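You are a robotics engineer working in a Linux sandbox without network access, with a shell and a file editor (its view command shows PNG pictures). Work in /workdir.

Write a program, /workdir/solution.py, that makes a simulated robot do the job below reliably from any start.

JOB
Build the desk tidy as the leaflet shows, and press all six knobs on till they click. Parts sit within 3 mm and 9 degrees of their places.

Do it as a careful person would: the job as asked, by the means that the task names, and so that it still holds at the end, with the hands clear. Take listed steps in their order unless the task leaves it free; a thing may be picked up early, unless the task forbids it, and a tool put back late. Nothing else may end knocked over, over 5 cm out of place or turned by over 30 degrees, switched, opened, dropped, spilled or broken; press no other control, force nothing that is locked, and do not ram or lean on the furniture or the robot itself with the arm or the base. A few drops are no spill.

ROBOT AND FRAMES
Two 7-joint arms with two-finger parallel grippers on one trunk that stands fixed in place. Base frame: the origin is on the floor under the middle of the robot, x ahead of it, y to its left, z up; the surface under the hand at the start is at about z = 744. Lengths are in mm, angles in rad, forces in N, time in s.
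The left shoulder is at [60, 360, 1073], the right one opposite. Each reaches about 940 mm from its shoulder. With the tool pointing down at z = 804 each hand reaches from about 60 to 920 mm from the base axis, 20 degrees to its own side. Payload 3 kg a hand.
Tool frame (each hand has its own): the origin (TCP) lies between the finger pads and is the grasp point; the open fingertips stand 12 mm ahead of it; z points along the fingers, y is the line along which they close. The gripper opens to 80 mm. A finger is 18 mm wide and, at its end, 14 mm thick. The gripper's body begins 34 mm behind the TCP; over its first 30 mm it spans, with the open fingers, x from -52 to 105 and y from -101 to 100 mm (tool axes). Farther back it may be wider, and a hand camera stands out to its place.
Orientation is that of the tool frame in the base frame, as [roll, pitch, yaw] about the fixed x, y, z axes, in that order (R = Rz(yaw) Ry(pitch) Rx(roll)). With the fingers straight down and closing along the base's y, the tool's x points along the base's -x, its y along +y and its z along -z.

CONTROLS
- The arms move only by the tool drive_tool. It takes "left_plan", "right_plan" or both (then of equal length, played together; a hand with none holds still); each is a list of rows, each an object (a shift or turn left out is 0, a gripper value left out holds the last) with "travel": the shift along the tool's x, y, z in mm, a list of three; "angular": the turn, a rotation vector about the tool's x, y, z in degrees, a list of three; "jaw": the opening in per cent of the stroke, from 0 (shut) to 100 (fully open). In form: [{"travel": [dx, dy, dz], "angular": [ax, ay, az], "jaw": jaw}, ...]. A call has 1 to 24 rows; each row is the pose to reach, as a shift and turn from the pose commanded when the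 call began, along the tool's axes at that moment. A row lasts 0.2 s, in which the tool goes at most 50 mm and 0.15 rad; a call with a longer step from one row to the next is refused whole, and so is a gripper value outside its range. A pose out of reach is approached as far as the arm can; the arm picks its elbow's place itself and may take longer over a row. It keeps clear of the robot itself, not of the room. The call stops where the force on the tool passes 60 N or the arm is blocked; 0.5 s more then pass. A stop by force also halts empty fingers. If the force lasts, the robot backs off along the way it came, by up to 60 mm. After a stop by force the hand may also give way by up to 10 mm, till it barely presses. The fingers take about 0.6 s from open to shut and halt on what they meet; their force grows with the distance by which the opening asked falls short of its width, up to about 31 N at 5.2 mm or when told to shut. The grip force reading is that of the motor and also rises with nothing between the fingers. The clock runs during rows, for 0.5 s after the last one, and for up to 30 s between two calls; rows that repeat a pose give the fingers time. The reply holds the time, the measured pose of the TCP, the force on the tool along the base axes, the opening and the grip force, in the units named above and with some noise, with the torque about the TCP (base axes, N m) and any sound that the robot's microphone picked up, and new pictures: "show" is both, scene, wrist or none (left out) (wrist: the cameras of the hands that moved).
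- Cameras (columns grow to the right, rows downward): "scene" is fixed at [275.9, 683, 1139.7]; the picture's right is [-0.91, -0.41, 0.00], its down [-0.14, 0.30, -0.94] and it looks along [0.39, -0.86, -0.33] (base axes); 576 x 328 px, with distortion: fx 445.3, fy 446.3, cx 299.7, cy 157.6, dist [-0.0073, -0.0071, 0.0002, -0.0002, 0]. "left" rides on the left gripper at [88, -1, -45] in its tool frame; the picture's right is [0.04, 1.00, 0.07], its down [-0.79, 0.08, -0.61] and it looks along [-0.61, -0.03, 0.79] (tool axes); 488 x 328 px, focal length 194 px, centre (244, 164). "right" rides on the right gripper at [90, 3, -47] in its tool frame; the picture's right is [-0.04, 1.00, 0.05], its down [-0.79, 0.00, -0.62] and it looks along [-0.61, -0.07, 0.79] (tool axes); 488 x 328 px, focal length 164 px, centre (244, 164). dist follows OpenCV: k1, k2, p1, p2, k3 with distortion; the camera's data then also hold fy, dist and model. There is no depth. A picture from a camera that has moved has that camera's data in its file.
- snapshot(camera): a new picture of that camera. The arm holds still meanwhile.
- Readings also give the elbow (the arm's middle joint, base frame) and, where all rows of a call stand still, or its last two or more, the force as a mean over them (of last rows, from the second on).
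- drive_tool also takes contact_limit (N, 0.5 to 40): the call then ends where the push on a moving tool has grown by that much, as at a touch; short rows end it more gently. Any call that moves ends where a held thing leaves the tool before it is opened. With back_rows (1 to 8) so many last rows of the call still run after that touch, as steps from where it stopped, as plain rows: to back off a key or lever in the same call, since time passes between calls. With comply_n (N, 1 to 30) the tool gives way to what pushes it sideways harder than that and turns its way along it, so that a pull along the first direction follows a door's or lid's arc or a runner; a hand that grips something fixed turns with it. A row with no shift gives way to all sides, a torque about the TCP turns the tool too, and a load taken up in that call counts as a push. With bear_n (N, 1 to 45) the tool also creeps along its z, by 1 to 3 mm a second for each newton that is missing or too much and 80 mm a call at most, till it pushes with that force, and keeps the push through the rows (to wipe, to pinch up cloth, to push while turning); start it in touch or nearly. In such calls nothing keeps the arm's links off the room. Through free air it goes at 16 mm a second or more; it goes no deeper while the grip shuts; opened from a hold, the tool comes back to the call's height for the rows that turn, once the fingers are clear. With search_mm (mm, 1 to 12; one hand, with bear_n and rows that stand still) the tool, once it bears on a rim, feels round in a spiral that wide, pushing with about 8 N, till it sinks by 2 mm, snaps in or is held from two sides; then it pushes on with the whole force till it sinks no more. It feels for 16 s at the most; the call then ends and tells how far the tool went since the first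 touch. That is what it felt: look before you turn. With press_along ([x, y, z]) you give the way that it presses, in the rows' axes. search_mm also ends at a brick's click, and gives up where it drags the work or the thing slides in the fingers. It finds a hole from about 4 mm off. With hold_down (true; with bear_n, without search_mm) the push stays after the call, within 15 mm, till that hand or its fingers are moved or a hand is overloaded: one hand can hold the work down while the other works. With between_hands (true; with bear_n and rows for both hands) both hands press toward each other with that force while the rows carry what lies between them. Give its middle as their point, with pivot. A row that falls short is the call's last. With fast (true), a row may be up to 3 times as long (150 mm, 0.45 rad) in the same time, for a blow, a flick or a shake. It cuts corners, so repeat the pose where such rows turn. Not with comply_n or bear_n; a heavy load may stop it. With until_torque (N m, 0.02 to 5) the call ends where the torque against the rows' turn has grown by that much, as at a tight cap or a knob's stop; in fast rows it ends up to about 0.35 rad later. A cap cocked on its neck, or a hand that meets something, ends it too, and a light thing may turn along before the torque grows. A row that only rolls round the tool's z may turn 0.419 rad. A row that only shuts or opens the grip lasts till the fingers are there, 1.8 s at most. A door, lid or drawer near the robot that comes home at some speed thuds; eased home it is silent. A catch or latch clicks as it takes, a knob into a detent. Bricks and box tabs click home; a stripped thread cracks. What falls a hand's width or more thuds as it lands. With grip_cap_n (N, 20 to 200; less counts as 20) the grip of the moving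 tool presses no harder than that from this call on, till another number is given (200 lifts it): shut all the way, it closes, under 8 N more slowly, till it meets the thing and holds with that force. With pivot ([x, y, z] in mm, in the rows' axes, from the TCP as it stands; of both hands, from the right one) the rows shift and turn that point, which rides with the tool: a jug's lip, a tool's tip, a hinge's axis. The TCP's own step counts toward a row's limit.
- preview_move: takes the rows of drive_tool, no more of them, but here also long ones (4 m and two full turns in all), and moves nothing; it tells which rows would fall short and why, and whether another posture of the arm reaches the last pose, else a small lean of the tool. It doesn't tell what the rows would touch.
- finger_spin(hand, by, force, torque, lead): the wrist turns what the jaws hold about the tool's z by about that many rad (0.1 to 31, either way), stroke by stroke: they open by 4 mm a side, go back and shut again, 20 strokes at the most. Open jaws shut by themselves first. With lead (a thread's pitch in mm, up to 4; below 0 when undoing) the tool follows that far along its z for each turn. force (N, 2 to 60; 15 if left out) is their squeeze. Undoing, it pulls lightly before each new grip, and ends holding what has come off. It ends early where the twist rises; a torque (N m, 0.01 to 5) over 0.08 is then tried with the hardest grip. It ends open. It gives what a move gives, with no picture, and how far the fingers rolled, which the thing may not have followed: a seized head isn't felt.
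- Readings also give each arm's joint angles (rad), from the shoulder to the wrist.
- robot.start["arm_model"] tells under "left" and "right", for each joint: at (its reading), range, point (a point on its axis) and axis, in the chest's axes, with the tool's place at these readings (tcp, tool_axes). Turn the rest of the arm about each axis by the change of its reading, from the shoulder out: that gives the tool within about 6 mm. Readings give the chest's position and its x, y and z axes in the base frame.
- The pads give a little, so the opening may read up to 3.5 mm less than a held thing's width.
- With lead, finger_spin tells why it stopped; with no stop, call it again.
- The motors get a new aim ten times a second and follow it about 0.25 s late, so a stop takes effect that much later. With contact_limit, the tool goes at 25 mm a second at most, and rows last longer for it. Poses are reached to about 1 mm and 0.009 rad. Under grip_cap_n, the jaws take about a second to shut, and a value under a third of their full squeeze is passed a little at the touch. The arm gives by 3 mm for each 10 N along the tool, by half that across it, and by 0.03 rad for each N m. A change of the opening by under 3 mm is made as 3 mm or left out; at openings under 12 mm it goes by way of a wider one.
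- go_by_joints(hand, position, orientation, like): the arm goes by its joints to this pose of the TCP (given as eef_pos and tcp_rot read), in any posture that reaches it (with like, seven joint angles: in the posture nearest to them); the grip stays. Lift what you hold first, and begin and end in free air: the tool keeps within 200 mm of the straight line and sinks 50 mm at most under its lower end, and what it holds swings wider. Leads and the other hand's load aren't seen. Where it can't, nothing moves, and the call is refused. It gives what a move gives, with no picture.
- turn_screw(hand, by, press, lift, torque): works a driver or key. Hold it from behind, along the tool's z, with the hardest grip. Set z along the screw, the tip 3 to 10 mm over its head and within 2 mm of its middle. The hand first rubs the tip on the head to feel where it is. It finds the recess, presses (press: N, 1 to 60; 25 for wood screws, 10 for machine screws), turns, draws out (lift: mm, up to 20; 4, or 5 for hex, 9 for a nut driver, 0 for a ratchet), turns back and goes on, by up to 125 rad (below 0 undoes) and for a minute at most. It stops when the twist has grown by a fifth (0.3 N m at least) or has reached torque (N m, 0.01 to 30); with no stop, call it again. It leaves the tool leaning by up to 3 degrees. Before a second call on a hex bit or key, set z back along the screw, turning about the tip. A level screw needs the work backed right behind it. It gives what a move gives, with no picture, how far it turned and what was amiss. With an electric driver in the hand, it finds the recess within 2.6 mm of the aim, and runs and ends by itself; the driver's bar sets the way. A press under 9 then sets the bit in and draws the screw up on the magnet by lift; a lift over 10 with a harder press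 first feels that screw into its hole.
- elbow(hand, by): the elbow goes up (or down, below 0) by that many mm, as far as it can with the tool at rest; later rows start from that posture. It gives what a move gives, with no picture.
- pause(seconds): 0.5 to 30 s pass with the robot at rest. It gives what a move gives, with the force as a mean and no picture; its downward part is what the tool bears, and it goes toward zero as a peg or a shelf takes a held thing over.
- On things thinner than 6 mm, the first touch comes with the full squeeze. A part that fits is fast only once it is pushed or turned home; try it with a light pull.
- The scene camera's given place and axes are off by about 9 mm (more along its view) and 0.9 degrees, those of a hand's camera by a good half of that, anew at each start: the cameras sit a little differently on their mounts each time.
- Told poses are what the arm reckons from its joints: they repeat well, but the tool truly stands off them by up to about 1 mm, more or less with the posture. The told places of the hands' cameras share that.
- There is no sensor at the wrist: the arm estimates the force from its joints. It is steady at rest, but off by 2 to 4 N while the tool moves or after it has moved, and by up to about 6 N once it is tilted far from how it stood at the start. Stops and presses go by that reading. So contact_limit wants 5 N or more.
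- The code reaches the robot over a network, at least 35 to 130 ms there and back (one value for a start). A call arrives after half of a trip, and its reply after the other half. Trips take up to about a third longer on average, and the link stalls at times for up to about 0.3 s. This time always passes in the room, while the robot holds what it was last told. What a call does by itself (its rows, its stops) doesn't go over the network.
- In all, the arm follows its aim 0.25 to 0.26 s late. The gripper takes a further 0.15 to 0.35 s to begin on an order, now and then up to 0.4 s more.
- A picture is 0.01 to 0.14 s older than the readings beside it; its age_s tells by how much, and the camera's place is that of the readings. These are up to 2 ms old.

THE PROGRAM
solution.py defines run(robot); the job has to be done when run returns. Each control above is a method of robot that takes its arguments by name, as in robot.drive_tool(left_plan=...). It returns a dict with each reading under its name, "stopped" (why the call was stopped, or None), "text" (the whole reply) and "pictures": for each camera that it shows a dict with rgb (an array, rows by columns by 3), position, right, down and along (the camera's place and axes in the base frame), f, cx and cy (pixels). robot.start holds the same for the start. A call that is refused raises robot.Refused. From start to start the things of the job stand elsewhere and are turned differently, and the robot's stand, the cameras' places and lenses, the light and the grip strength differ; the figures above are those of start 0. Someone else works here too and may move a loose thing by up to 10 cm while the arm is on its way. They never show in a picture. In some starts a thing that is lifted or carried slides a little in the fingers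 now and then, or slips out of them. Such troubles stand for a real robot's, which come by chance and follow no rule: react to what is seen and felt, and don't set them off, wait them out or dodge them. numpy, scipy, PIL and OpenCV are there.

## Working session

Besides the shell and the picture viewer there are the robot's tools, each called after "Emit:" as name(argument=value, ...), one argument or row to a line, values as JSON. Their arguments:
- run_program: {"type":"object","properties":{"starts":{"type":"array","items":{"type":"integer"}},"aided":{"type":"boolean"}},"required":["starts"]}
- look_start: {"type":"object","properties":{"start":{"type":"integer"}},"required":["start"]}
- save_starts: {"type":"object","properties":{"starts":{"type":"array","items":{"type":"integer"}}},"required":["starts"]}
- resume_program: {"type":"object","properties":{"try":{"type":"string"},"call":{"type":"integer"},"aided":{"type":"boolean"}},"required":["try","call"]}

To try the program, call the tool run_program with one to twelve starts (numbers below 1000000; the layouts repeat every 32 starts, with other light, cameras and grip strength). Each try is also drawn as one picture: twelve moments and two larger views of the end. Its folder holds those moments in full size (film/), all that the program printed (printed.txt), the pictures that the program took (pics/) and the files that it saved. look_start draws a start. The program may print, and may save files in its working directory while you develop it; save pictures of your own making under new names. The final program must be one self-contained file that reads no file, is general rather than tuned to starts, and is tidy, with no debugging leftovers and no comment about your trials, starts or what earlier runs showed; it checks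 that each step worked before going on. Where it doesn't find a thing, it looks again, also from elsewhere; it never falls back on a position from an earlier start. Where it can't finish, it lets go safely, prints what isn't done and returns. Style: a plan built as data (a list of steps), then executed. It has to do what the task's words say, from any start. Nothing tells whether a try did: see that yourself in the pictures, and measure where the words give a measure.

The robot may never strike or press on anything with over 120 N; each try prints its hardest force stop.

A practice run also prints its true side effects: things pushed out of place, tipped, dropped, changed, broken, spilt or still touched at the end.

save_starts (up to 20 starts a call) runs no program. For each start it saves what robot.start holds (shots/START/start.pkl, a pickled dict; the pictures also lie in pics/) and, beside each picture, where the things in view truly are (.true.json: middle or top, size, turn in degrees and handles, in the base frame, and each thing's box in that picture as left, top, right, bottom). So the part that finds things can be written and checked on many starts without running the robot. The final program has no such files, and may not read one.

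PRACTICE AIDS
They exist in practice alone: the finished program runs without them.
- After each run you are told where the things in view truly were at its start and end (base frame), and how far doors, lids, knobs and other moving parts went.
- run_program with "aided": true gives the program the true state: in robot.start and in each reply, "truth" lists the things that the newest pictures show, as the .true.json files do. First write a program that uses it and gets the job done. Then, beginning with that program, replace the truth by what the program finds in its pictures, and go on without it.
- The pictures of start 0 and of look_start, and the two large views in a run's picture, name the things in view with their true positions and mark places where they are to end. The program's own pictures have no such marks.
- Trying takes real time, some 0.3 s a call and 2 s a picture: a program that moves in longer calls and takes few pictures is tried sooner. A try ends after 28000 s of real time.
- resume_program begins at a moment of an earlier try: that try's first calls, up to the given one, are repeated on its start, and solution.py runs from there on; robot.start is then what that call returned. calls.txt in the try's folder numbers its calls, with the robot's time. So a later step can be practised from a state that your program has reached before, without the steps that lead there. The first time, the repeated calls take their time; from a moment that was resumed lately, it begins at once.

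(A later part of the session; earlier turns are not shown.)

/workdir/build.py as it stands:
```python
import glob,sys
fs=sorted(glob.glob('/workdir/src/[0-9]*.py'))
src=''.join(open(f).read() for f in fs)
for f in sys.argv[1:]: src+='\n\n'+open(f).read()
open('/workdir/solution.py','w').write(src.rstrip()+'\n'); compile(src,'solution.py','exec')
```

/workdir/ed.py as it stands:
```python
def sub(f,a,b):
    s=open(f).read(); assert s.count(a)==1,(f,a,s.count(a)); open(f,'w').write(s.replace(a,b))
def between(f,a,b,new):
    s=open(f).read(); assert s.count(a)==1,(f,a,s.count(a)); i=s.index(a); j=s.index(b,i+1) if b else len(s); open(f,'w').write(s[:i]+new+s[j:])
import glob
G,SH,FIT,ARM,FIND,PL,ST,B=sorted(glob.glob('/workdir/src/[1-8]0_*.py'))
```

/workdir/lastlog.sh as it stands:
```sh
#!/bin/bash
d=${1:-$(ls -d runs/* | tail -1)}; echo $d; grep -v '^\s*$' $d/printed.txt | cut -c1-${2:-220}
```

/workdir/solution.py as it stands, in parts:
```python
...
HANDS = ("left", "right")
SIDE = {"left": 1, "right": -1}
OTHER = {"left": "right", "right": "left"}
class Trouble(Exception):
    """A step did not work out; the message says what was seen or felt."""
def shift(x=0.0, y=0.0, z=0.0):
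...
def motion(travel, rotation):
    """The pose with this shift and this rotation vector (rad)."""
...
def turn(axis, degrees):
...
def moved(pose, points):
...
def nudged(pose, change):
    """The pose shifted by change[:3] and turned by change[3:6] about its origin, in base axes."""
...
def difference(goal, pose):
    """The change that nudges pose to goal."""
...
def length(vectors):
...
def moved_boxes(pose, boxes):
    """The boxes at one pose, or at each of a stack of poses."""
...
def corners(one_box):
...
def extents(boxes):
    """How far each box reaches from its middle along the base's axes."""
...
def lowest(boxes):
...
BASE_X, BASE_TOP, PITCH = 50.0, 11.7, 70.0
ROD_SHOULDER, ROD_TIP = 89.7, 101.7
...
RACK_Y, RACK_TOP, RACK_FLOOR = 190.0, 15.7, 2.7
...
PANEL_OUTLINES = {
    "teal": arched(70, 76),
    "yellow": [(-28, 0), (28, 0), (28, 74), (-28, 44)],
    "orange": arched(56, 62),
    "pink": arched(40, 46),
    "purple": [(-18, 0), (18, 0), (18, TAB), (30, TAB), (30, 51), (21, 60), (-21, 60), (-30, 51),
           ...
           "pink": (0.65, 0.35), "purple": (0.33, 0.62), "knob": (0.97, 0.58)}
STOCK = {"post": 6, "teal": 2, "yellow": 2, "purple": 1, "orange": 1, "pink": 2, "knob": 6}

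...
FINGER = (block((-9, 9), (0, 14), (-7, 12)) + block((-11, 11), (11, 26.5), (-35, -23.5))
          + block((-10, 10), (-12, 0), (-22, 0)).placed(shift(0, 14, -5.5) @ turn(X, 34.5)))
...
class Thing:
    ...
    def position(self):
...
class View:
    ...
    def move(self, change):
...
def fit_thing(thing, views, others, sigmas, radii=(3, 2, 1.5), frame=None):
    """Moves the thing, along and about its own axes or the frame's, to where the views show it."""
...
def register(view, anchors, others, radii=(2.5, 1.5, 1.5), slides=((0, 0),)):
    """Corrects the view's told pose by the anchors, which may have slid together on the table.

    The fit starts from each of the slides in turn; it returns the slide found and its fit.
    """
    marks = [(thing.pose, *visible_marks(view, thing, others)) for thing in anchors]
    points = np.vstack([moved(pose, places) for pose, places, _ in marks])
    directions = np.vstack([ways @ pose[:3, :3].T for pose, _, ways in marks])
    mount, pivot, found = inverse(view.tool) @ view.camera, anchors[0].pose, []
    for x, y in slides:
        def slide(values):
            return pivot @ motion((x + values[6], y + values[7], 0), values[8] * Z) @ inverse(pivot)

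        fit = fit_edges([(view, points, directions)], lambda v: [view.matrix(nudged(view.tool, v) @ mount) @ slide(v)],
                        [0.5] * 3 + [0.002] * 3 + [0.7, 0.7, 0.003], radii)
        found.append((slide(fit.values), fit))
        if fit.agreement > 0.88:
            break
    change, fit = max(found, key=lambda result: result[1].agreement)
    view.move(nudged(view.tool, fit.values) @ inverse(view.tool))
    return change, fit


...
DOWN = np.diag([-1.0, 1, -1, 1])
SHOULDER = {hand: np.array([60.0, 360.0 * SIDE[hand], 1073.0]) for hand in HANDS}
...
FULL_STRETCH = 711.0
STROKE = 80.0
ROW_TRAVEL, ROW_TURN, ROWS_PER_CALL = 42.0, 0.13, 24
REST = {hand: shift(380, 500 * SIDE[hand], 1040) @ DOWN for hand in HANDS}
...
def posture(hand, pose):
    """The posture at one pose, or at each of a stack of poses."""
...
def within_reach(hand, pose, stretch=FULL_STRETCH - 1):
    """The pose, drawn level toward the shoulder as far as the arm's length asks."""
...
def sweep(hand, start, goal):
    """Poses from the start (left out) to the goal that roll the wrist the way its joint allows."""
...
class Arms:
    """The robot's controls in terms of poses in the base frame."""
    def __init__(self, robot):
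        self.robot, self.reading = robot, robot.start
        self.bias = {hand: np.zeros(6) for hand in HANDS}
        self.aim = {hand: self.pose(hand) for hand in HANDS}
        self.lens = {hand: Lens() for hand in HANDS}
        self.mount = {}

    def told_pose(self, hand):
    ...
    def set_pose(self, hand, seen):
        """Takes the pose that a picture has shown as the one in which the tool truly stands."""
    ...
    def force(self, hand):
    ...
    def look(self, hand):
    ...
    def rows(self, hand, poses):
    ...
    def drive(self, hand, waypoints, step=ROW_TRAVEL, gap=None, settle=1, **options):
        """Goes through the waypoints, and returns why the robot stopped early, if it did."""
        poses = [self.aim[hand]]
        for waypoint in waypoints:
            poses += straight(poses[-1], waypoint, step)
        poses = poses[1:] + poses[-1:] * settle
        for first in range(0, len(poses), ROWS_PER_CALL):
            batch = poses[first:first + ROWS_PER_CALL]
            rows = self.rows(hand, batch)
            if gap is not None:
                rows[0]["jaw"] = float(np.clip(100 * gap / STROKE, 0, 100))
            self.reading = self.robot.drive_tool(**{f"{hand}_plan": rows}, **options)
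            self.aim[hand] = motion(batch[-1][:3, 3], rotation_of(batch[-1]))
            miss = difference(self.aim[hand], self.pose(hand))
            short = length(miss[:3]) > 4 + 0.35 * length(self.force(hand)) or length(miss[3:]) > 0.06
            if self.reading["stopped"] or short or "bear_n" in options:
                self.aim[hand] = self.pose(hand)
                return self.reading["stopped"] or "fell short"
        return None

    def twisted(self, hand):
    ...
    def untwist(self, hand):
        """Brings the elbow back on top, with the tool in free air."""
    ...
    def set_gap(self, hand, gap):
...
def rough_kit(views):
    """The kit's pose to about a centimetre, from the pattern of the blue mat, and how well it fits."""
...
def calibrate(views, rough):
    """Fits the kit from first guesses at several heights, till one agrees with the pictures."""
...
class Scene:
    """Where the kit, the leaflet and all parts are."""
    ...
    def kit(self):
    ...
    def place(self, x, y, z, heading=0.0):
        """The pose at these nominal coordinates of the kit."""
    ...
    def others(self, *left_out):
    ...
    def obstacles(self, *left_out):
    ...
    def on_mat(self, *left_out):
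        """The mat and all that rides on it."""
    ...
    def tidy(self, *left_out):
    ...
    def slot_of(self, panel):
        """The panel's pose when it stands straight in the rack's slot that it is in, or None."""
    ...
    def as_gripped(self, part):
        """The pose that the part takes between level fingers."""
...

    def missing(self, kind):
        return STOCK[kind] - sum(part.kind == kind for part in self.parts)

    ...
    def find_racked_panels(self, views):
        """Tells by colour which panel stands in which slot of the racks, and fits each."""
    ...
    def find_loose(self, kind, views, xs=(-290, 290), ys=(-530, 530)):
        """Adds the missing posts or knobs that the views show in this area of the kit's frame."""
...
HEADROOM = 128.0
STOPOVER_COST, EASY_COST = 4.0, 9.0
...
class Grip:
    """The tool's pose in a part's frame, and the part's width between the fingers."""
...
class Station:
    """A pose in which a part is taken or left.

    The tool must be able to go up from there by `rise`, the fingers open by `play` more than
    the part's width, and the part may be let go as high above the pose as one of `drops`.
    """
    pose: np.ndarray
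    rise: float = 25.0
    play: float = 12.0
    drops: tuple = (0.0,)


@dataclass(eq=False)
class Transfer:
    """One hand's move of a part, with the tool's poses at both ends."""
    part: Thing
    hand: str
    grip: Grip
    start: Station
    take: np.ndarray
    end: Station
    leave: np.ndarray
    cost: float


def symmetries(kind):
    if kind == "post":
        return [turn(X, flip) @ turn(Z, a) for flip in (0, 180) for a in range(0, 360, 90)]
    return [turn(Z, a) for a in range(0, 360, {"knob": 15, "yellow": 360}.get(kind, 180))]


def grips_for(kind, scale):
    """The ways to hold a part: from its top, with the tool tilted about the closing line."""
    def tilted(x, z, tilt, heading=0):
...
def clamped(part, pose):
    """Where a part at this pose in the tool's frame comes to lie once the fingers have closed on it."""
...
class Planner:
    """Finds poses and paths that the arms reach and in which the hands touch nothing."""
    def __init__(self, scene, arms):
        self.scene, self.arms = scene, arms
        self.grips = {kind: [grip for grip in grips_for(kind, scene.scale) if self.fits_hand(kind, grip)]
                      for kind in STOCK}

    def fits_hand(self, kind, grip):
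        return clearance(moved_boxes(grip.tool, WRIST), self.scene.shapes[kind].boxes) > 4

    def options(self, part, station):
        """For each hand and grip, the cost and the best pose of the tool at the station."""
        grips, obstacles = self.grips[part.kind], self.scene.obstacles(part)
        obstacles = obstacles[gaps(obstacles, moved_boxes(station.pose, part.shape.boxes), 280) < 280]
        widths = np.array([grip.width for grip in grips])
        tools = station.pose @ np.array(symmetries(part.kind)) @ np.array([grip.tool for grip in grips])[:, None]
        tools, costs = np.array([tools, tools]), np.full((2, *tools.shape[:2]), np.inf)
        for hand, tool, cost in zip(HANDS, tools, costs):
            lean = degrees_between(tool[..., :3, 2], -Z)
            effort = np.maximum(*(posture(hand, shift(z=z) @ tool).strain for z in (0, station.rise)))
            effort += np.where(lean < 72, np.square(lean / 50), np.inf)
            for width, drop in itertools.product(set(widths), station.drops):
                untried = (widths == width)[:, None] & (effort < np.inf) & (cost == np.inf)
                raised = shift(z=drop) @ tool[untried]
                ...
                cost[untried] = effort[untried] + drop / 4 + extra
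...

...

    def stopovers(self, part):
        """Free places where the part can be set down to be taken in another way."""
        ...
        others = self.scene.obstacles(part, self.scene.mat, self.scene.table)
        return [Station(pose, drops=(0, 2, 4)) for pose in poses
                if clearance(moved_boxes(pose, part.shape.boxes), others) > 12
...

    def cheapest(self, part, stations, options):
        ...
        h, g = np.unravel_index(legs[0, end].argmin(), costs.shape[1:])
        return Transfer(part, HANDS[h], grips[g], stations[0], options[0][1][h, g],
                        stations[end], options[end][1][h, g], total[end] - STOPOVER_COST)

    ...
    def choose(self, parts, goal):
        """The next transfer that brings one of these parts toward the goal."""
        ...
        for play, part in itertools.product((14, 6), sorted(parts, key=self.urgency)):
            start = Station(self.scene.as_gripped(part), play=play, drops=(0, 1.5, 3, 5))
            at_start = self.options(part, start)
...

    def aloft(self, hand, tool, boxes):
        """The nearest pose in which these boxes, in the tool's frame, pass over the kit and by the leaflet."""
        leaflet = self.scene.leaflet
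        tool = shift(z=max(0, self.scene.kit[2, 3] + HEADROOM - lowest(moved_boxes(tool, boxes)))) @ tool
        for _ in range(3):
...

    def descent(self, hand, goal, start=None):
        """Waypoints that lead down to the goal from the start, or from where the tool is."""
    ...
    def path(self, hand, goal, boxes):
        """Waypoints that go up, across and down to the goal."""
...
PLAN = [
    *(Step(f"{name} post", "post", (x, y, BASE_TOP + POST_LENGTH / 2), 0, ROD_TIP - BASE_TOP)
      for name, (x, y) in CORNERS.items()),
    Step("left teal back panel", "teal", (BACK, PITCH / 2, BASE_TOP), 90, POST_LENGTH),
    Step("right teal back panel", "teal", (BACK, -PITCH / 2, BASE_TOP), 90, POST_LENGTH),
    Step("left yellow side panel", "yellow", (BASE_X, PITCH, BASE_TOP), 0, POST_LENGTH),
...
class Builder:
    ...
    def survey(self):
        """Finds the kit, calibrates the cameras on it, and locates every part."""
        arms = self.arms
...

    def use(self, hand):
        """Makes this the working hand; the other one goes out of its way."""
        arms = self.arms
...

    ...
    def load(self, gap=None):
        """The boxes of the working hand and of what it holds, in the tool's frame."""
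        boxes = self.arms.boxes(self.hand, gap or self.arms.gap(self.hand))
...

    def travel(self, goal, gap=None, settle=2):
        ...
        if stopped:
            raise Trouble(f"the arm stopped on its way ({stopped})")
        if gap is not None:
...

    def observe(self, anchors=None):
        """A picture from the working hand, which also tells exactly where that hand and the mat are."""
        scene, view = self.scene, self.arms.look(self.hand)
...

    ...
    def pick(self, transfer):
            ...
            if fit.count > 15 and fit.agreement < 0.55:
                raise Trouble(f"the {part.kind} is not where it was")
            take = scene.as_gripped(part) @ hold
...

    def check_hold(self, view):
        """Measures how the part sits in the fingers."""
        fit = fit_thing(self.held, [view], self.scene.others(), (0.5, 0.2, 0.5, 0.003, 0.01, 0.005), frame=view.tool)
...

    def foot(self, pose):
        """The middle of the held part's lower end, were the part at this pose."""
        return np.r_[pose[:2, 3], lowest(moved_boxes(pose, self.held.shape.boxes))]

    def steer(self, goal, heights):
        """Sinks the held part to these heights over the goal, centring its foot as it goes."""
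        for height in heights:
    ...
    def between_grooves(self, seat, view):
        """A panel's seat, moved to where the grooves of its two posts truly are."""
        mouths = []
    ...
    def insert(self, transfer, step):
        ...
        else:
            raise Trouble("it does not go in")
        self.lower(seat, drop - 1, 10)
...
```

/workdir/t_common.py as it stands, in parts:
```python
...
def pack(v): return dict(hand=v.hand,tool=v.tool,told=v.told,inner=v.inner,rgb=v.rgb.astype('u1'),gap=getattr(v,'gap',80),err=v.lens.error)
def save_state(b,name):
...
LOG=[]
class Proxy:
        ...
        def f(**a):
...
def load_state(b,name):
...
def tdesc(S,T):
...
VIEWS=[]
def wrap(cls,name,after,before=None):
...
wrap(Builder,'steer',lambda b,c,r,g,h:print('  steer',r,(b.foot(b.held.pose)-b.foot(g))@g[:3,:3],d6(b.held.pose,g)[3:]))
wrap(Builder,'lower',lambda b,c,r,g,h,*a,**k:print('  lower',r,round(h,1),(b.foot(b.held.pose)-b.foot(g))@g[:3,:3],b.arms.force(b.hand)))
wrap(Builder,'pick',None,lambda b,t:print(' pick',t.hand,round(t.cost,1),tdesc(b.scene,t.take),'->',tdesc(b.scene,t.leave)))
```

```bash
cd /workdir
cat > src/80_build.py <<'E'
# ---------------------------------------------------------------- moving and looking

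# Poses from which the left hand looks over its half of the kit, and at one spot: x, y, height, heading and dip.
SURVEY = [(-90, 290, 165, 60, 20), (-130, 300, 165, 0, 20), (-20, 330, 165, -50, 20), (140, 310, 165, 0, 10),
          (130, 270, 160, -150, 10), (120, 90, 150, -170, 10), (20, 70, 140, -170, 0), (20, 70, 140, -85, 0),
          (20, 70, 140, 0, 0), (20, 70, 140, 60, 0), (10, 90, 150, 55, 35), (-120, 90, 160, 0, 35),
          (-90, 130, 150, -100, 35), (110, 170, 160, -20, 5), (-40, 200, 260, 0, 10)]
CLOSE_LOOK = [(30, 0, 150, -150, 5), (0, 40, 150, -75, 10), (-40, 0, 160, 0, 10), (0, -40, 150, 60, 10),
              (50, 0, 210, 0, 10)]
SLIDES = sorted(itertools.product(range(-9, 10, 3), repeat=2), key=length)
ON_THE_SPOT = (2, 2, 0.1, 0.002, 0.002, 0.1)
IN_THE_SLOT = (1, 0.5, 0.05, 0.04, 0.001, 0.01)


def viewpoints(hand, frame, stations):
    for x, y, z, heading, dip in stations:
        pose = frame @ shift(x, y * SIDE[hand], z) @ turn(Z, heading * SIDE[hand]) @ turn(Y, dip) @ DOWN
        pose = within_reach(hand, pose, 700)
        if posture(hand, pose).strain < np.inf:
            yield pose


class Mover:
    """Moves one hand at a time over the kit and keeps the scene up to date."""

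    def __init__(self, robot):
        self.arms = Arms(robot)
        self.scene = self.planner = self.transfer = None
        self.hand = HANDS[0]
        self.held = self.in_hand = self.last_seen = None

    @property
    def aim(self):
        return self.arms.aim[self.hand]

    def survey(self):
        """Finds the kit, calibrates the cameras on it, and locates every part."""
        arms = self.arms
        views = [arms.look(hand) for hand in HANDS]
        for hand in sorted(HANDS, key=lambda hand: SIDE[hand] * arms.pose(hand)[1, 3]):
            overview = shift(540, 230 * SIDE[hand], 1030) @ turn(Y, 15) @ DOWN
            arms.drive(hand, sweep(hand, arms.aim[hand], overview), settle=2)
        views += [arms.look(hand) for hand in HANDS]
        rough = rough_kit(views)[0]
        for self.hand in HANDS:
            hand, idle = self.hand, OTHER[self.hand]
            arms.drive(idle, sweep(idle, arms.aim[idle], REST[idle]), settle=0)
            for pose in viewpoints(hand, rough, SURVEY):
                arms.drive(hand, sweep(hand, self.aim, pose), settle=2)
                views.append(arms.look(hand))
        scene = self.scene = Scene(views, *calibrate(views, rough))
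        fit_thing(scene.base, views, [scene.mat], (1, 1, 0.01, 1e-4, 1e-4, 0.01))
        for view in views:
            view.move(inverse(register(view, scene.on_mat(), scene.on_mat())[0]))
        scene.find_racked_panels(views)
        scene.find_loose("post", views)
        scene.find_loose("knob", views)
        self.planner = Planner(scene, arms)
        return views

    def search(self, kind):
        """Looks for the missing parts of this kind: first where one was last seen, then everywhere."""
        scene, views = self.scene, []
        tours = [(hand, scene.kit, SURVEY) for hand in (self.hand, OTHER[self.hand])]
        if self.last_seen is not None:
            hands = sorted(HANDS, key=lambda hand: length(SHOULDER[hand] - self.last_seen))
            tours = [(hands[0], shift(*self.last_seen[:2], scene.kit[2, 3]), CLOSE_LOOK)]
            tours += [(hand, scene.kit, SURVEY) for hand in hands]
        self.last_seen = None
        for hand, frame, stations in tours:
            if scene.missing(kind):
                self.use(hand)
                self.travel(self.aloft(self.aim), gap=STROKE)
                for pose in viewpoints(hand, frame, stations):
                    self.travel(self.aloft(pose))
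                    views.append(self.observe())
                for view in views:
                    view.move(inverse(register(view, scene.on_mat(), scene.others())[0]))
                scene.find_loose(kind, views)

    def lose(self, part, what_happened):
        """Forgets where the part is, so that it will be looked for."""
        self.scene.parts.remove(part)
        self.held, self.last_seen = None, part.middle
        raise Trouble(f"the {part.kind} part {what_happened}")

    def use(self, hand):
        """Makes this the working hand; the other one goes out of its way."""
        if self.arms.twisted(self.hand):
            self.travel(within_reach(self.hand, shift(z=50) @ self.aloft(self.aim), 640), settle=0)
            self.arms.untwist(self.hand)
        if hand != self.hand:
            self.travel(REST[self.hand], settle=0)
            self.hand = hand

    def drive(self, waypoints, **options):
        stopped = self.arms.drive(self.hand, waypoints, **options)
        if self.held:
            self.held.pose = self.arms.pose(self.hand) @ self.in_hand
            if self.arms.gap(self.hand) < 1.5 or stopped and "left the" in stopped:
                self.lose(self.held, "slipped out of the fingers")
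        return stopped

    def rise(self, height, step=ROW_TRAVEL, settle=0):
        self.drive([within_reach(self.hand, shift(z=height) @ self.aim, FULL_STRETCH + 3)], step=step, settle=settle)

    def load(self, gap=None):
        """The boxes of the working hand and of what it holds, in the tool's frame."""
        boxes = self.arms.boxes(self.hand, gap or self.arms.gap(self.hand))
        return np.vstack([boxes, moved_boxes(self.in_hand, self.held.shape.boxes)]) if self.held else boxes

    def aloft(self, tool, headroom=HEADROOM):
        return self.planner.aloft(self.hand, tool, self.load(), headroom)

    def travel(self, goal, gap=None, settle=2):
        stopped = self.drive(self.planner.path(self.hand, goal, self.load(gap)), settle=settle)
        if stopped:
            raise Trouble(f"the arm stopped on its way ({stopped})")
        if gap is not None:
            self.arms.set_gap(self.hand, gap)

    def observe(self, anchors=None):
        """A picture from the working hand, which also tells exactly where that hand and the mat are."""
        scene, view = self.scene, self.arms.look(self.hand)
        riding = scene.on_mat(self.held)
        slide, self.fit = register(view, riding, scene.others(), slides=SLIDES)
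        for thing in riding + ([self.transfer.start, self.transfer.end] if self.transfer else []):
            thing.pose = slide @ thing.pose
        if anchors:
            view.move(inverse(register(view, anchors, scene.others(), (1.5, 1.5))[0]))
        self.arms.set_pose(self.hand, view.tool)
        if self.held:
            self.held.pose = view.tool @ self.in_hand
        return view

    def refit(self, part, view, sigmas=ON_THE_SPOT):
        if part.kind in PANEL_OUTLINES and self.scene.slot_of(part) is not None:
            part.pose = self.scene.slot_of(part)
            return fit_thing(part, [view], self.scene.others(), IN_THE_SLOT, (4, 3, 2, 1.5))
        return fit_thing(part, [view], self.scene.others(), sigmas, frame=shift(*part.position))


# ---------------------------------------------------------------- doing the steps

ATTEMPTS = 8
PROBES = [(0, 0), (-0.8, 0), (0.8, 0), (0, 0.8), (0, -0.8), (-1.6, 0), (1.6, 0)]
FULL_PRESS, LIGHT_PRESS = 47.0, 12.0


class Builder(Mover):
    """Carries out the plan's steps and checks each of them."""

    def pick(self):
        """Takes the transfer's part after a close look at it, and lifts it."""
        scene, transfer = self.scene, self.transfer
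        part, start, width = transfer.part, transfer.start, transfer.grip.width
        self.use(transfer.hand)
        self.travel(self.aloft(shift(z=40) @ start.pose @ transfer.take), width + start.play)
        for height in (start.rise, 0):
            fit = self.refit(part, self.observe())
            if fit.count > 12 and fit.agreement < 0.55:
                self.lose(part, "is not where it was")
            start.pose = scene.as_gripped(part)
            if height:
                self.drive(self.planner.descent(self.hand, shift(z=height) @ start.pose @ transfer.take), settle=2)
            elif self.drive([start.pose @ transfer.take], step=5, contact_limit=10):
                self.lose(part, "cannot be reached: the hand met something")
        gap = self.arms.set_gap(self.hand, 0)
        if abs(gap - width + 1) > 2:
            self.arms.set_gap(self.hand, max(gap, width) + start.play)
            self.lose(part, f"is not in the fingers, which closed to {gap:.1f} mm")
        self.held, self.in_hand = part, clamped(part, inverse(self.arms.pose(self.hand)) @ start.pose)
        self.rise(16, step=6)

    def check_hold(self, view):
        """Measures how the part sits in the fingers."""
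        fit = fit_thing(self.held, [view], self.scene.others(), (0.5, 0.2, 0.5, 0.003, 0.01, 0.005), frame=view.tool)
        self.in_hand = inverse(view.tool) @ self.held.pose
        return fit

    def foot(self, pose):
        """The middle of the held part's lower end, were the part at this pose."""
        return np.r_[pose[:2, 3], lowest(moved_boxes(pose, self.held.shape.boxes))]

    def steer(self, goal, heights):
        """Sinks the held part to these heights over the goal, centring its foot as it goes."""
        for height in heights:
            miss = self.foot(goal) + height * Z - self.foot(self.held.pose)
            if self.drive([shift(*miss * (0.8, 0.8, 1)) @ self.aim], step=5, settle=0, contact_limit=8):
                return False
        return True

    def lower(self, goal, height, force, step=5):
        """Sinks the held part to this height over the goal or till it meets something; returns what is missing."""
        self.drive([shift(z=goal[2, 3] + height - self.held.position[2]) @ self.aim],
                   step=step, settle=0, contact_limit=force)
        return self.held.position[2] - goal[2, 3] - height

    def between_grooves(self, seat, view):
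        """A panel's seat, moved to where the grooves of its two posts truly are."""
        mouths = []
        for side in (-1, 1):
            rod = moved(seat, (side * self.scene.scale * PITCH / 2, 0, 0))
            post = min((part for part in self.scene.tidy() if part.kind == "post"), key=lambda p: length(p.position - rod))
            self.refit(post, view, (0.5, 0.5, 0.05, 0.001, 0.001, 0.05))
            axes = np.r_[post.pose[:3, :2].T, -post.pose[:3, :2].T]
            mouths.append(post.position + 9 * axes[np.argmin(side * axes @ seat[:3, 0])])
        (x0, y0, _), (x1, y1, _) = moved(inverse(seat), mouths)
        return seat @ shift((x0 + x1) / 2, (y0 + y1) / 2) @ turn(Z, np.degrees((y1 - y0) / (x1 - x0)))

    def line_up(self, station, attitude):
        """Looks at the held part and its seat, turns the part to match, and returns the seat."""
        view = self.observe(self.scene.tidy() if station.final else None)
        self.check_hold(view)
        seat = station.pose @ attitude
        if station.final and self.held.kind in GROOVED:
            seat = self.between_grooves(seat, view)
        twist = np.r_[0, 0, 0, difference(seat, self.held.pose)[3:]]
        if length(twist) > 0.012:
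            self.drive([nudged(self.aim, twist)])
        return seat

    def put(self, station, tool):
        """Brings the held part over the station and feeds it in; `tool` is the planned pose in the station's frame."""
        planned = tool @ inverse(self.transfer.grip.tool)
        attitude = min(symmetries(self.held.kind), key=lambda same: length(difference(same, planned)[3:]))
        drop = length(planned[:3, 3])
        self.travel(self.aloft(station.pose @ attitude @ inverse(self.in_hand), self.scene.scale * ROD_TIP + 11))
        seat = self.line_up(station, attitude)
        if self.held.position[2] - seat[2, 3] > station.depth + 30:
            self.steer(seat, (self.held.position[2] - seat[2, 3] - 10, station.rise))
            seat = self.line_up(station, attitude)
        for offset in PROBES:
            self.steer(seat @ shift(*offset), station.depth + np.array([7, 4.5, 3, 1.5]))
            if not station.depth or self.lower(seat, max(station.depth - 18, station.depth / 2), 6, step=2) < 1.5:
                break
        else:
            raise Trouble("it does not go in")
        if all(self.lower(seat, drop - 1, force) > 4.5 for force in (8, 18)):
            raise Trouble("it jams on its way down")
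        return seat

    def let_go(self, station):
        self.arms.set_gap(self.hand, self.arms.gap(self.hand) + station.play)
        self.held = None

    def push(self, force):
        """Pushes down harder and harder, till a click is heard or this force is reached, and eases off."""
        start, unloaded = self.aim, self.arms.force(self.hand)
        while not self.arms.clicked and start[2, 3] - self.aim[2, 3] < 45:
            felt = self.arms.force(self.hand) - unloaded
            if felt[2] > force or self.drive([shift(*0.1 * felt[:2], -np.clip((force + 4 - felt[2]) / 4, 1, 6)) @ self.aim]):
                break
        self.drive([start], step=10)

    def press_top(self, part, force):
        """Presses on the part's top with the tips of the shut fingers."""
        hand, tool = self.planner.touch(part)
        self.use(hand)
        self.travel(self.aloft(tool), gap=0)
        self.observe()
        self.drive([shift(z=-3) @ tool], step=4, contact_limit=8)
        self.push(force)
        self.rise(25)

    def offset(self, part, seat):
        """Looks at a built-in part from the side and returns how it is off its seat, or None if it isn't there."""
        above = self.aloft(shift(z=20) @ self.aim)
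        if part.kind in PANEL_OUTLINES:
            turned = (within_reach(self.hand, nudged(above, np.r_[0, 0, 0, angle * Z])) for angle in (-1, 1))
            above = self.aloft(min(turned, key=lambda pose: (posture(self.hand, pose).strain, pose[0, 0])))
        self.travel(above)
        view = self.observe(self.scene.tidy(part))
        for height in (0, 3, 6, 9, 12):
            part.pose = shift(z=height) @ seat
            fit = self.refit(part, view, (0.5, 0.5, 1.5, 0.005, 0.005, 0.1 if part.kind == "post" else 0.01))
            if fit.agreement > 0.6 or fit.count < 8:
                return difference(part.pose, seat)
        return None

    def build_in(self):
        """Puts the held part on its seat, presses it home and checks that it sits there."""
        part, station = self.held, self.transfer.end
        self.arms.clicked = False
        seat = self.put(station, self.transfer.leave)
        if part.kind == "knob":
            self.push(FULL_PRESS)
        self.let_go(station)
        self.rise(20, step=10)
        part.pose, part.built_in = seat, True
        offset = self.offset(part, seat)
        if offset is None and not self.arms.clicked:
            self.lose(part, "is not on its seat")
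        if part.kind == "knob":
            for _ in range(2):
                if not self.arms.clicked:
                    self.press_top(part, FULL_PRESS)
        elif offset[2] > 2:
            self.press_top(part, LIGHT_PRESS)
            self.offset(part, seat)

    def set_down(self, station, tool):
        part, spot = self.held, self.put(station, tool)
        self.let_go(station)
        self.rise(20, step=10)
        part.pose = spot

    def station(self, step):
        scene = self.scene
        seat = scene.base.pose @ inverse(scene.kit) @ scene.place(*step.seat, step.heading)
        drops = {"knob": (0,), "purple": (0, 3)}.get(step.kind, (0, 5, 10))
        return Station(seat, scene.scale * step.depth, 6, drops, final=True)

    def advance(self, step):
        """Moves a part for this step onto its seat, or toward it; returns whether it has arrived."""
        scene = self.scene
        if self.held:
            self.set_down(self.transfer.start, self.transfer.take)
        if self.last_seen is not None or not scene.loose(step.kind):
            self.search(step.kind)
        if not scene.loose(step.kind):
            raise Trouble("no part for it is to be seen")
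        self.transfer = self.planner.choose(scene.loose(step.kind), self.station(step))
        self.pick()
        if self.transfer.end.final:
            self.build_in()
        else:
            self.set_down(self.transfer.end, self.transfer.leave)
        return self.transfer.end.final

    def do(self, step):
        for _ in range(ATTEMPTS):
            try:
                if self.advance(step):
                    return
            except Trouble as trouble:
                print(f"{step.name}: {trouble}")
        raise Trouble(f"the {step.name} could not be built in")

    def withdraw(self):
        """Lets go of what is held and takes the hands clear."""
        self.use(self.hand)
        self.travel(REST[self.hand])


E
python - <<'E'
from ed import *
sub(FIT,'fit.agreement > 0.88','fit.agreement > 0.72')
sub(SH,'''STOCK = {''','''GROOVED = ("teal", "yellow", "orange", "pink")
STOCK = {''')
sub(FIND,'''    def missing(self, kind):''','''    def loose(self, kind):
        return [part for part in self.parts if part.kind == kind and not part.built_in]

    def missing(self, kind):''')
sub(ARM,'''        self.mount = {}
''','''        self.mount, self.clicked = {}, False
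''')
sub(ARM,'''            self.aim[hand] = motion(batch''','''            self.clicked |= any(sound in str(self.reading.get("heard")) for sound in ("snap", "click"))
            self.aim[hand] = motion(batch''')
sub(ARM,''' or short or "bear_n" in options:''',' or short:')
between(PL,'''    """A pose in which a part is taken or left.''','def symmetries','''    """A pose in which a part is taken or left.

    The part sits `depth` deep in what holds it there, the fingers open by `play` more than
    the part's width, and the part may be let go as high above the pose as one of `drops`.
    """
    pose: np.ndarray
    depth: float = 0.0
    play: float = 12.0
    drops: tuple = (0.0,)
    final: bool = False

    @property
    def rise(self):
        return max(self.depth + 12, 22)


@dataclass(eq=False)
class Transfer:
    """One hand's move of a part, with the tool's poses in the frames of both stations."""
    part: Thing
    hand: str
    grip: Grip
    start: Station
    take: np.ndarray
    end: Station
    leave: np.ndarray
    cost: float


''')
sub(PL,'''{"knob": 15, "yellow": 360}''','''{"knob": 15, "touch": 15, "yellow": 360}''')
sub(PL,'''    if kind == "post":
        for depth, tilt, back''','''    if kind == "touch":
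        for tilt in range(-30, 31, 10):
            yield Grip(tilted(0, 0, tilt) @ shift(8 * np.sign(tilt), 0, -12), 0.0, abs(tilt) / 10)
    elif kind == "post":
        for depth, tilt, back''')
sub(PL,'''                      for kind in STOCK}
''','''                      for kind in STOCK}
        self.grips["touch"] = list(grips_for("touch", scene.scale))
''')
sub(PL,'''    def options(self, part, station):''','''    def options(self, part, station, kind=None):''')
sub(PL,'''self.grips[part.kind], self.scene.obstacles(part)''','''self.grips[kind or part.kind], self.scene.obstacles(part)''')
sub(PL,'''np.array(symmetries(part.kind))''','''np.array(symmetries(kind or part.kind))''')
sub(PL,'''        return [Station(pose, drops=(0, 2, 4)) for pose in poses''','''        return [Station(pose, self.slot_depth(part), drops=(0, 2, 4)) for pose in poses''')
sub(PL,'''    def stopovers(self, part):''','''    def slot_depth(self, part):
        return self.scene.scale * (RACK_TOP - RACK_FLOOR) * (part.kind in PANEL_OUTLINES)

    def stopovers(self, part):''')
sub(PL,'''        return Transfer(part, HANDS[h], grips[g], stations[0], options[0][1][h, g],
                        stations[end], options[end][1][h, g], total[end] - STOPOVER_COST)''','''        take, leave = (inverse(stations[i].pose) @ options[i][1][h, g] for i in (0, end))
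        return Transfer(part, HANDS[h], grips[g], stations[0], take, stations[end], leave, total[end] - STOPOVER_COST)''')
sub(PL,'''Station(self.scene.as_gripped(part), play=play, drops=(0, 1.5, 3, 5))''','''Station(self.scene.as_gripped(part), self.slot_depth(part), play, (0, 1.5, 3, 5))''')
sub(PL,'''    def aloft(self, hand, tool, boxes):''','''    def touch(self, part):
        """The hand and the pose in which the shut fingers' tips rest on the part's top."""
        top = shift(*part.position[:2], (part.boxes[:, 0] + extents(part.boxes))[1:3, 2].min())
        costs, tools = self.options(part, Station(top, play=0), "touch")
        costs = costs + [grip.cost for grip in self.grips["touch"]]
        if costs.min() == np.inf:
            raise Trouble("no hand gets at its top")
        best = np.unravel_index(costs.argmin(), costs.shape)
        return HANDS[best[0]], tools[best]

    def aloft(self, hand, tool, boxes, headroom=HEADROOM):''')
sub(PL,'self.scene.kit[2, 3] + HEADROOM -','self.scene.kit[2, 3] + headroom -')
sub('t_common.py',"wrap(Builder,'pick',None,lambda b,t:print(' pick',t.hand,round(t.cost,1),tdesc(b.scene,t.take),'->',tdesc(b.scene,t.leave)))","""def _pick(b):
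    t=b.transfer; print(' pick',t.hand,round(t.cost,1),tdesc(b.scene,t.start.pose@t.take),'->',tdesc(b.scene,t.end.pose@t.leave),'' if t.end.final else 'STOPOVER','t=%d'%b.arms.reading['t'])
wrap(Builder,'pick',None,_pick)
wrap(Builder,'push',lambda b,c,r,f:print('  push',b.arms.clicked,max([o.get(b.hand+'_ft_force',[0,0,0]) for n,k,o in LOG[c:]],key=lambda f:f[2])),lambda b,f:len(LOG))
wrap(Builder,'search',lambda b,c,r,k:print(' searched',k,'missing',b.scene.missing(k),[(a,round(float(s),2),round(float(g),2)) for a,s,g in b.scene.log[c:]][:12]),lambda b,k:len(b.scene.log))
wrap(Builder,'press_top',None,lambda b,p,f:print(' PRESS_TOP',p.kind))
wrap(Arms,'untwist',lambda a,c,r,h:print(' untwist',c[:3],a.reading[h+'_joint angles'][:3]),lambda a,h:a.reading[h+'_joint angles'])""")
sub('t_common.py',"print('  lower',r,","print('  lower',round(r,1),")
E
cat > t_main.py <<'E'
RESUME=None; LAST=20
def run(robot):
    r=Proxy(robot); b=Builder(r); first=0
    try:
        if RESUME: load_state(b,RESUME); first,r.n=map(int,RESUME[:-4].split('_')[-2:])
        else:
            V=b.survey(); print('scale',b.scene.scale,'kit',b.scene.kit[:3,3],{k:b.scene.missing(k) for k in STOCK if b.scene.missing(k)})
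            pickle.dump(([pack(v) for v in V],r.truth),open('sv.pkl','wb'))
        for i,st in list(enumerate(PLAN))[first:LAST]:
            save_state(b,'state_%d_%d.pkl'%(i,r.n)); print('STEP',i,st.name,'call',r.n); b.do(st)
        save_state(b,'state_%d_%d.pkl'%(LAST,r.n)); b.withdraw(); print('ALL DONE')
    except Trouble as e: print('TROUBLE',e)
    finally: pickle.dump(VIEWS,open('views.pkl','wb')); pickle.dump(LOG,open('log.pkl','wb'))
    print(' '*2500)
E
cat > mk.sh <<'E'
#!/bin/bash
# mk.sh [state file to resume from] [LAST]
cd /workdir
if [ -n "$1" ] && [ "$1" != - ]; then R="'$(realpath $1)'"; else R=None; fi
sed -i "1s#.*#RESUME=$R; LAST=${2:-20}#" t_main.py; python build.py t_common.py t_main.py; python -m pyflakes solution.py 2>/dev/null | head; python -c "import solution"
E
chmod +x mk.sh
python -c "
from dev import *
for g in grips_for('touch',1):
    B=moved_boxes(g.tool,FINGER.boxes[:1]); c=corners(B[0]); print(c[c[:,2].argmin()])
"; ./mk.sh runs/014_start134/state_14_351.pkl; df -h /workdir | tail -1; du -sh runs/012_start134
```

```text
[-0.87  0.   -0.5 ]
[-0.94  0.   -0.34]
[-0.98  0.   -0.17]
[9. 0. 0.]
[ 0.98  0.   -0.17]
[ 0.94  0.   -0.34]
[ 0.87  0.   -0.5 ]
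/dev/vda        252G  2.2G   79G   3% /
44M	runs/012_start134
```

Emit:
resume_program(
  try="runs/014_start134",
  call=351,
)

```text
start 134: the program ran to its end; ended at 2110 s after 850 calls; force stops 0; side effects: none; picture: runs/016_start134/film.png
truly, at the start (base frame, mm): grooved post middle [501.0, -19.0, 782.0], turned -152.0 degrees; grooved post middle [516.0, 26.0, 782.0], turned 163.0 degrees; grooved post middle [735.0, 294.0, 782.0], turned 166.0 degrees; grooved post middle [563.0, -67.0, 782.0], turned -13.0 degrees; grooved post middle [719.0, -343.0, 772.0], turned 83.0 degrees; grooved post middle [752.0, -114.0, 782.0], turned 143.0 degrees; teal tidy panel middle [611.0, -182.0, 783.0], turned 94.0 degrees; teal tidy panel middle [585.0, 192.0, 783.0], turned 94.0 degrees; yellow tidy panel middle [525.0, 188.0, 782.0], turned -86.0 degrees; yellow tidy panel middle [670.0, -178.0, 782.0], turned 94.0 degrees; orange tidy panel middle [703.0, 201.0, 776.0], turned 94.0 degrees; purple divider middle [729.0, -174.0, 775.0], turned 94.0 degrees; pink tidy panel middle [552.0, -186.0, 769.0], turned 94.0 degrees; pink tidy panel middle [644.0, 196.0, 769.0], turned -86.0 degrees; raspberry knob middle [483.0, 87.0, 751.0], turned 158.0 degrees; raspberry knob middle [510.0, -234.0, 751.0], turned 47.0 degrees
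truly, at the end (base frame, mm): grooved post middle [646.0, -60.0, 794.0], turned -176.0 degrees; grooved post middle [715.0, -56.0, 794.0], turned 93.0 degrees; grooved post middle [641.0, 9.0, 794.0], turned -86.0 degrees; grooved post middle [706.0, 83.0, 794.0], turned -180.0 degrees; grooved post middle [637.0, 78.0, 794.0], turned 5.0 degrees; grooved post middle [711.0, 13.0, 794.0], turned 4.0 degrees; teal tidy panel middle [708.0, 47.0, 792.0], turned 94.0 degrees; teal tidy panel middle [713.0, -21.0, 792.0], turned 93.0 degrees; yellow tidy panel middle [672.0, 81.0, 791.0], turned 4.0 degrees; yellow tidy panel middle [681.0, -58.0, 791.0], turned 4.0 degrees; orange tidy panel middle [677.0, 11.0, 785.0], turned -176.0 degrees; purple divider middle [678.0, -24.0, 775.0], turned 94.0 degrees; pink tidy panel middle [640.0, 43.0, 777.0], turned 94.0 degrees; pink tidy panel middle [643.0, -26.0, 777.0], turned -86.0 degrees; raspberry knob middle [706.0, 82.0, 842.0], turned 30.0 degrees; raspberry knob middle [715.0, -56.0, 843.0], turned 143.0 degrees
```

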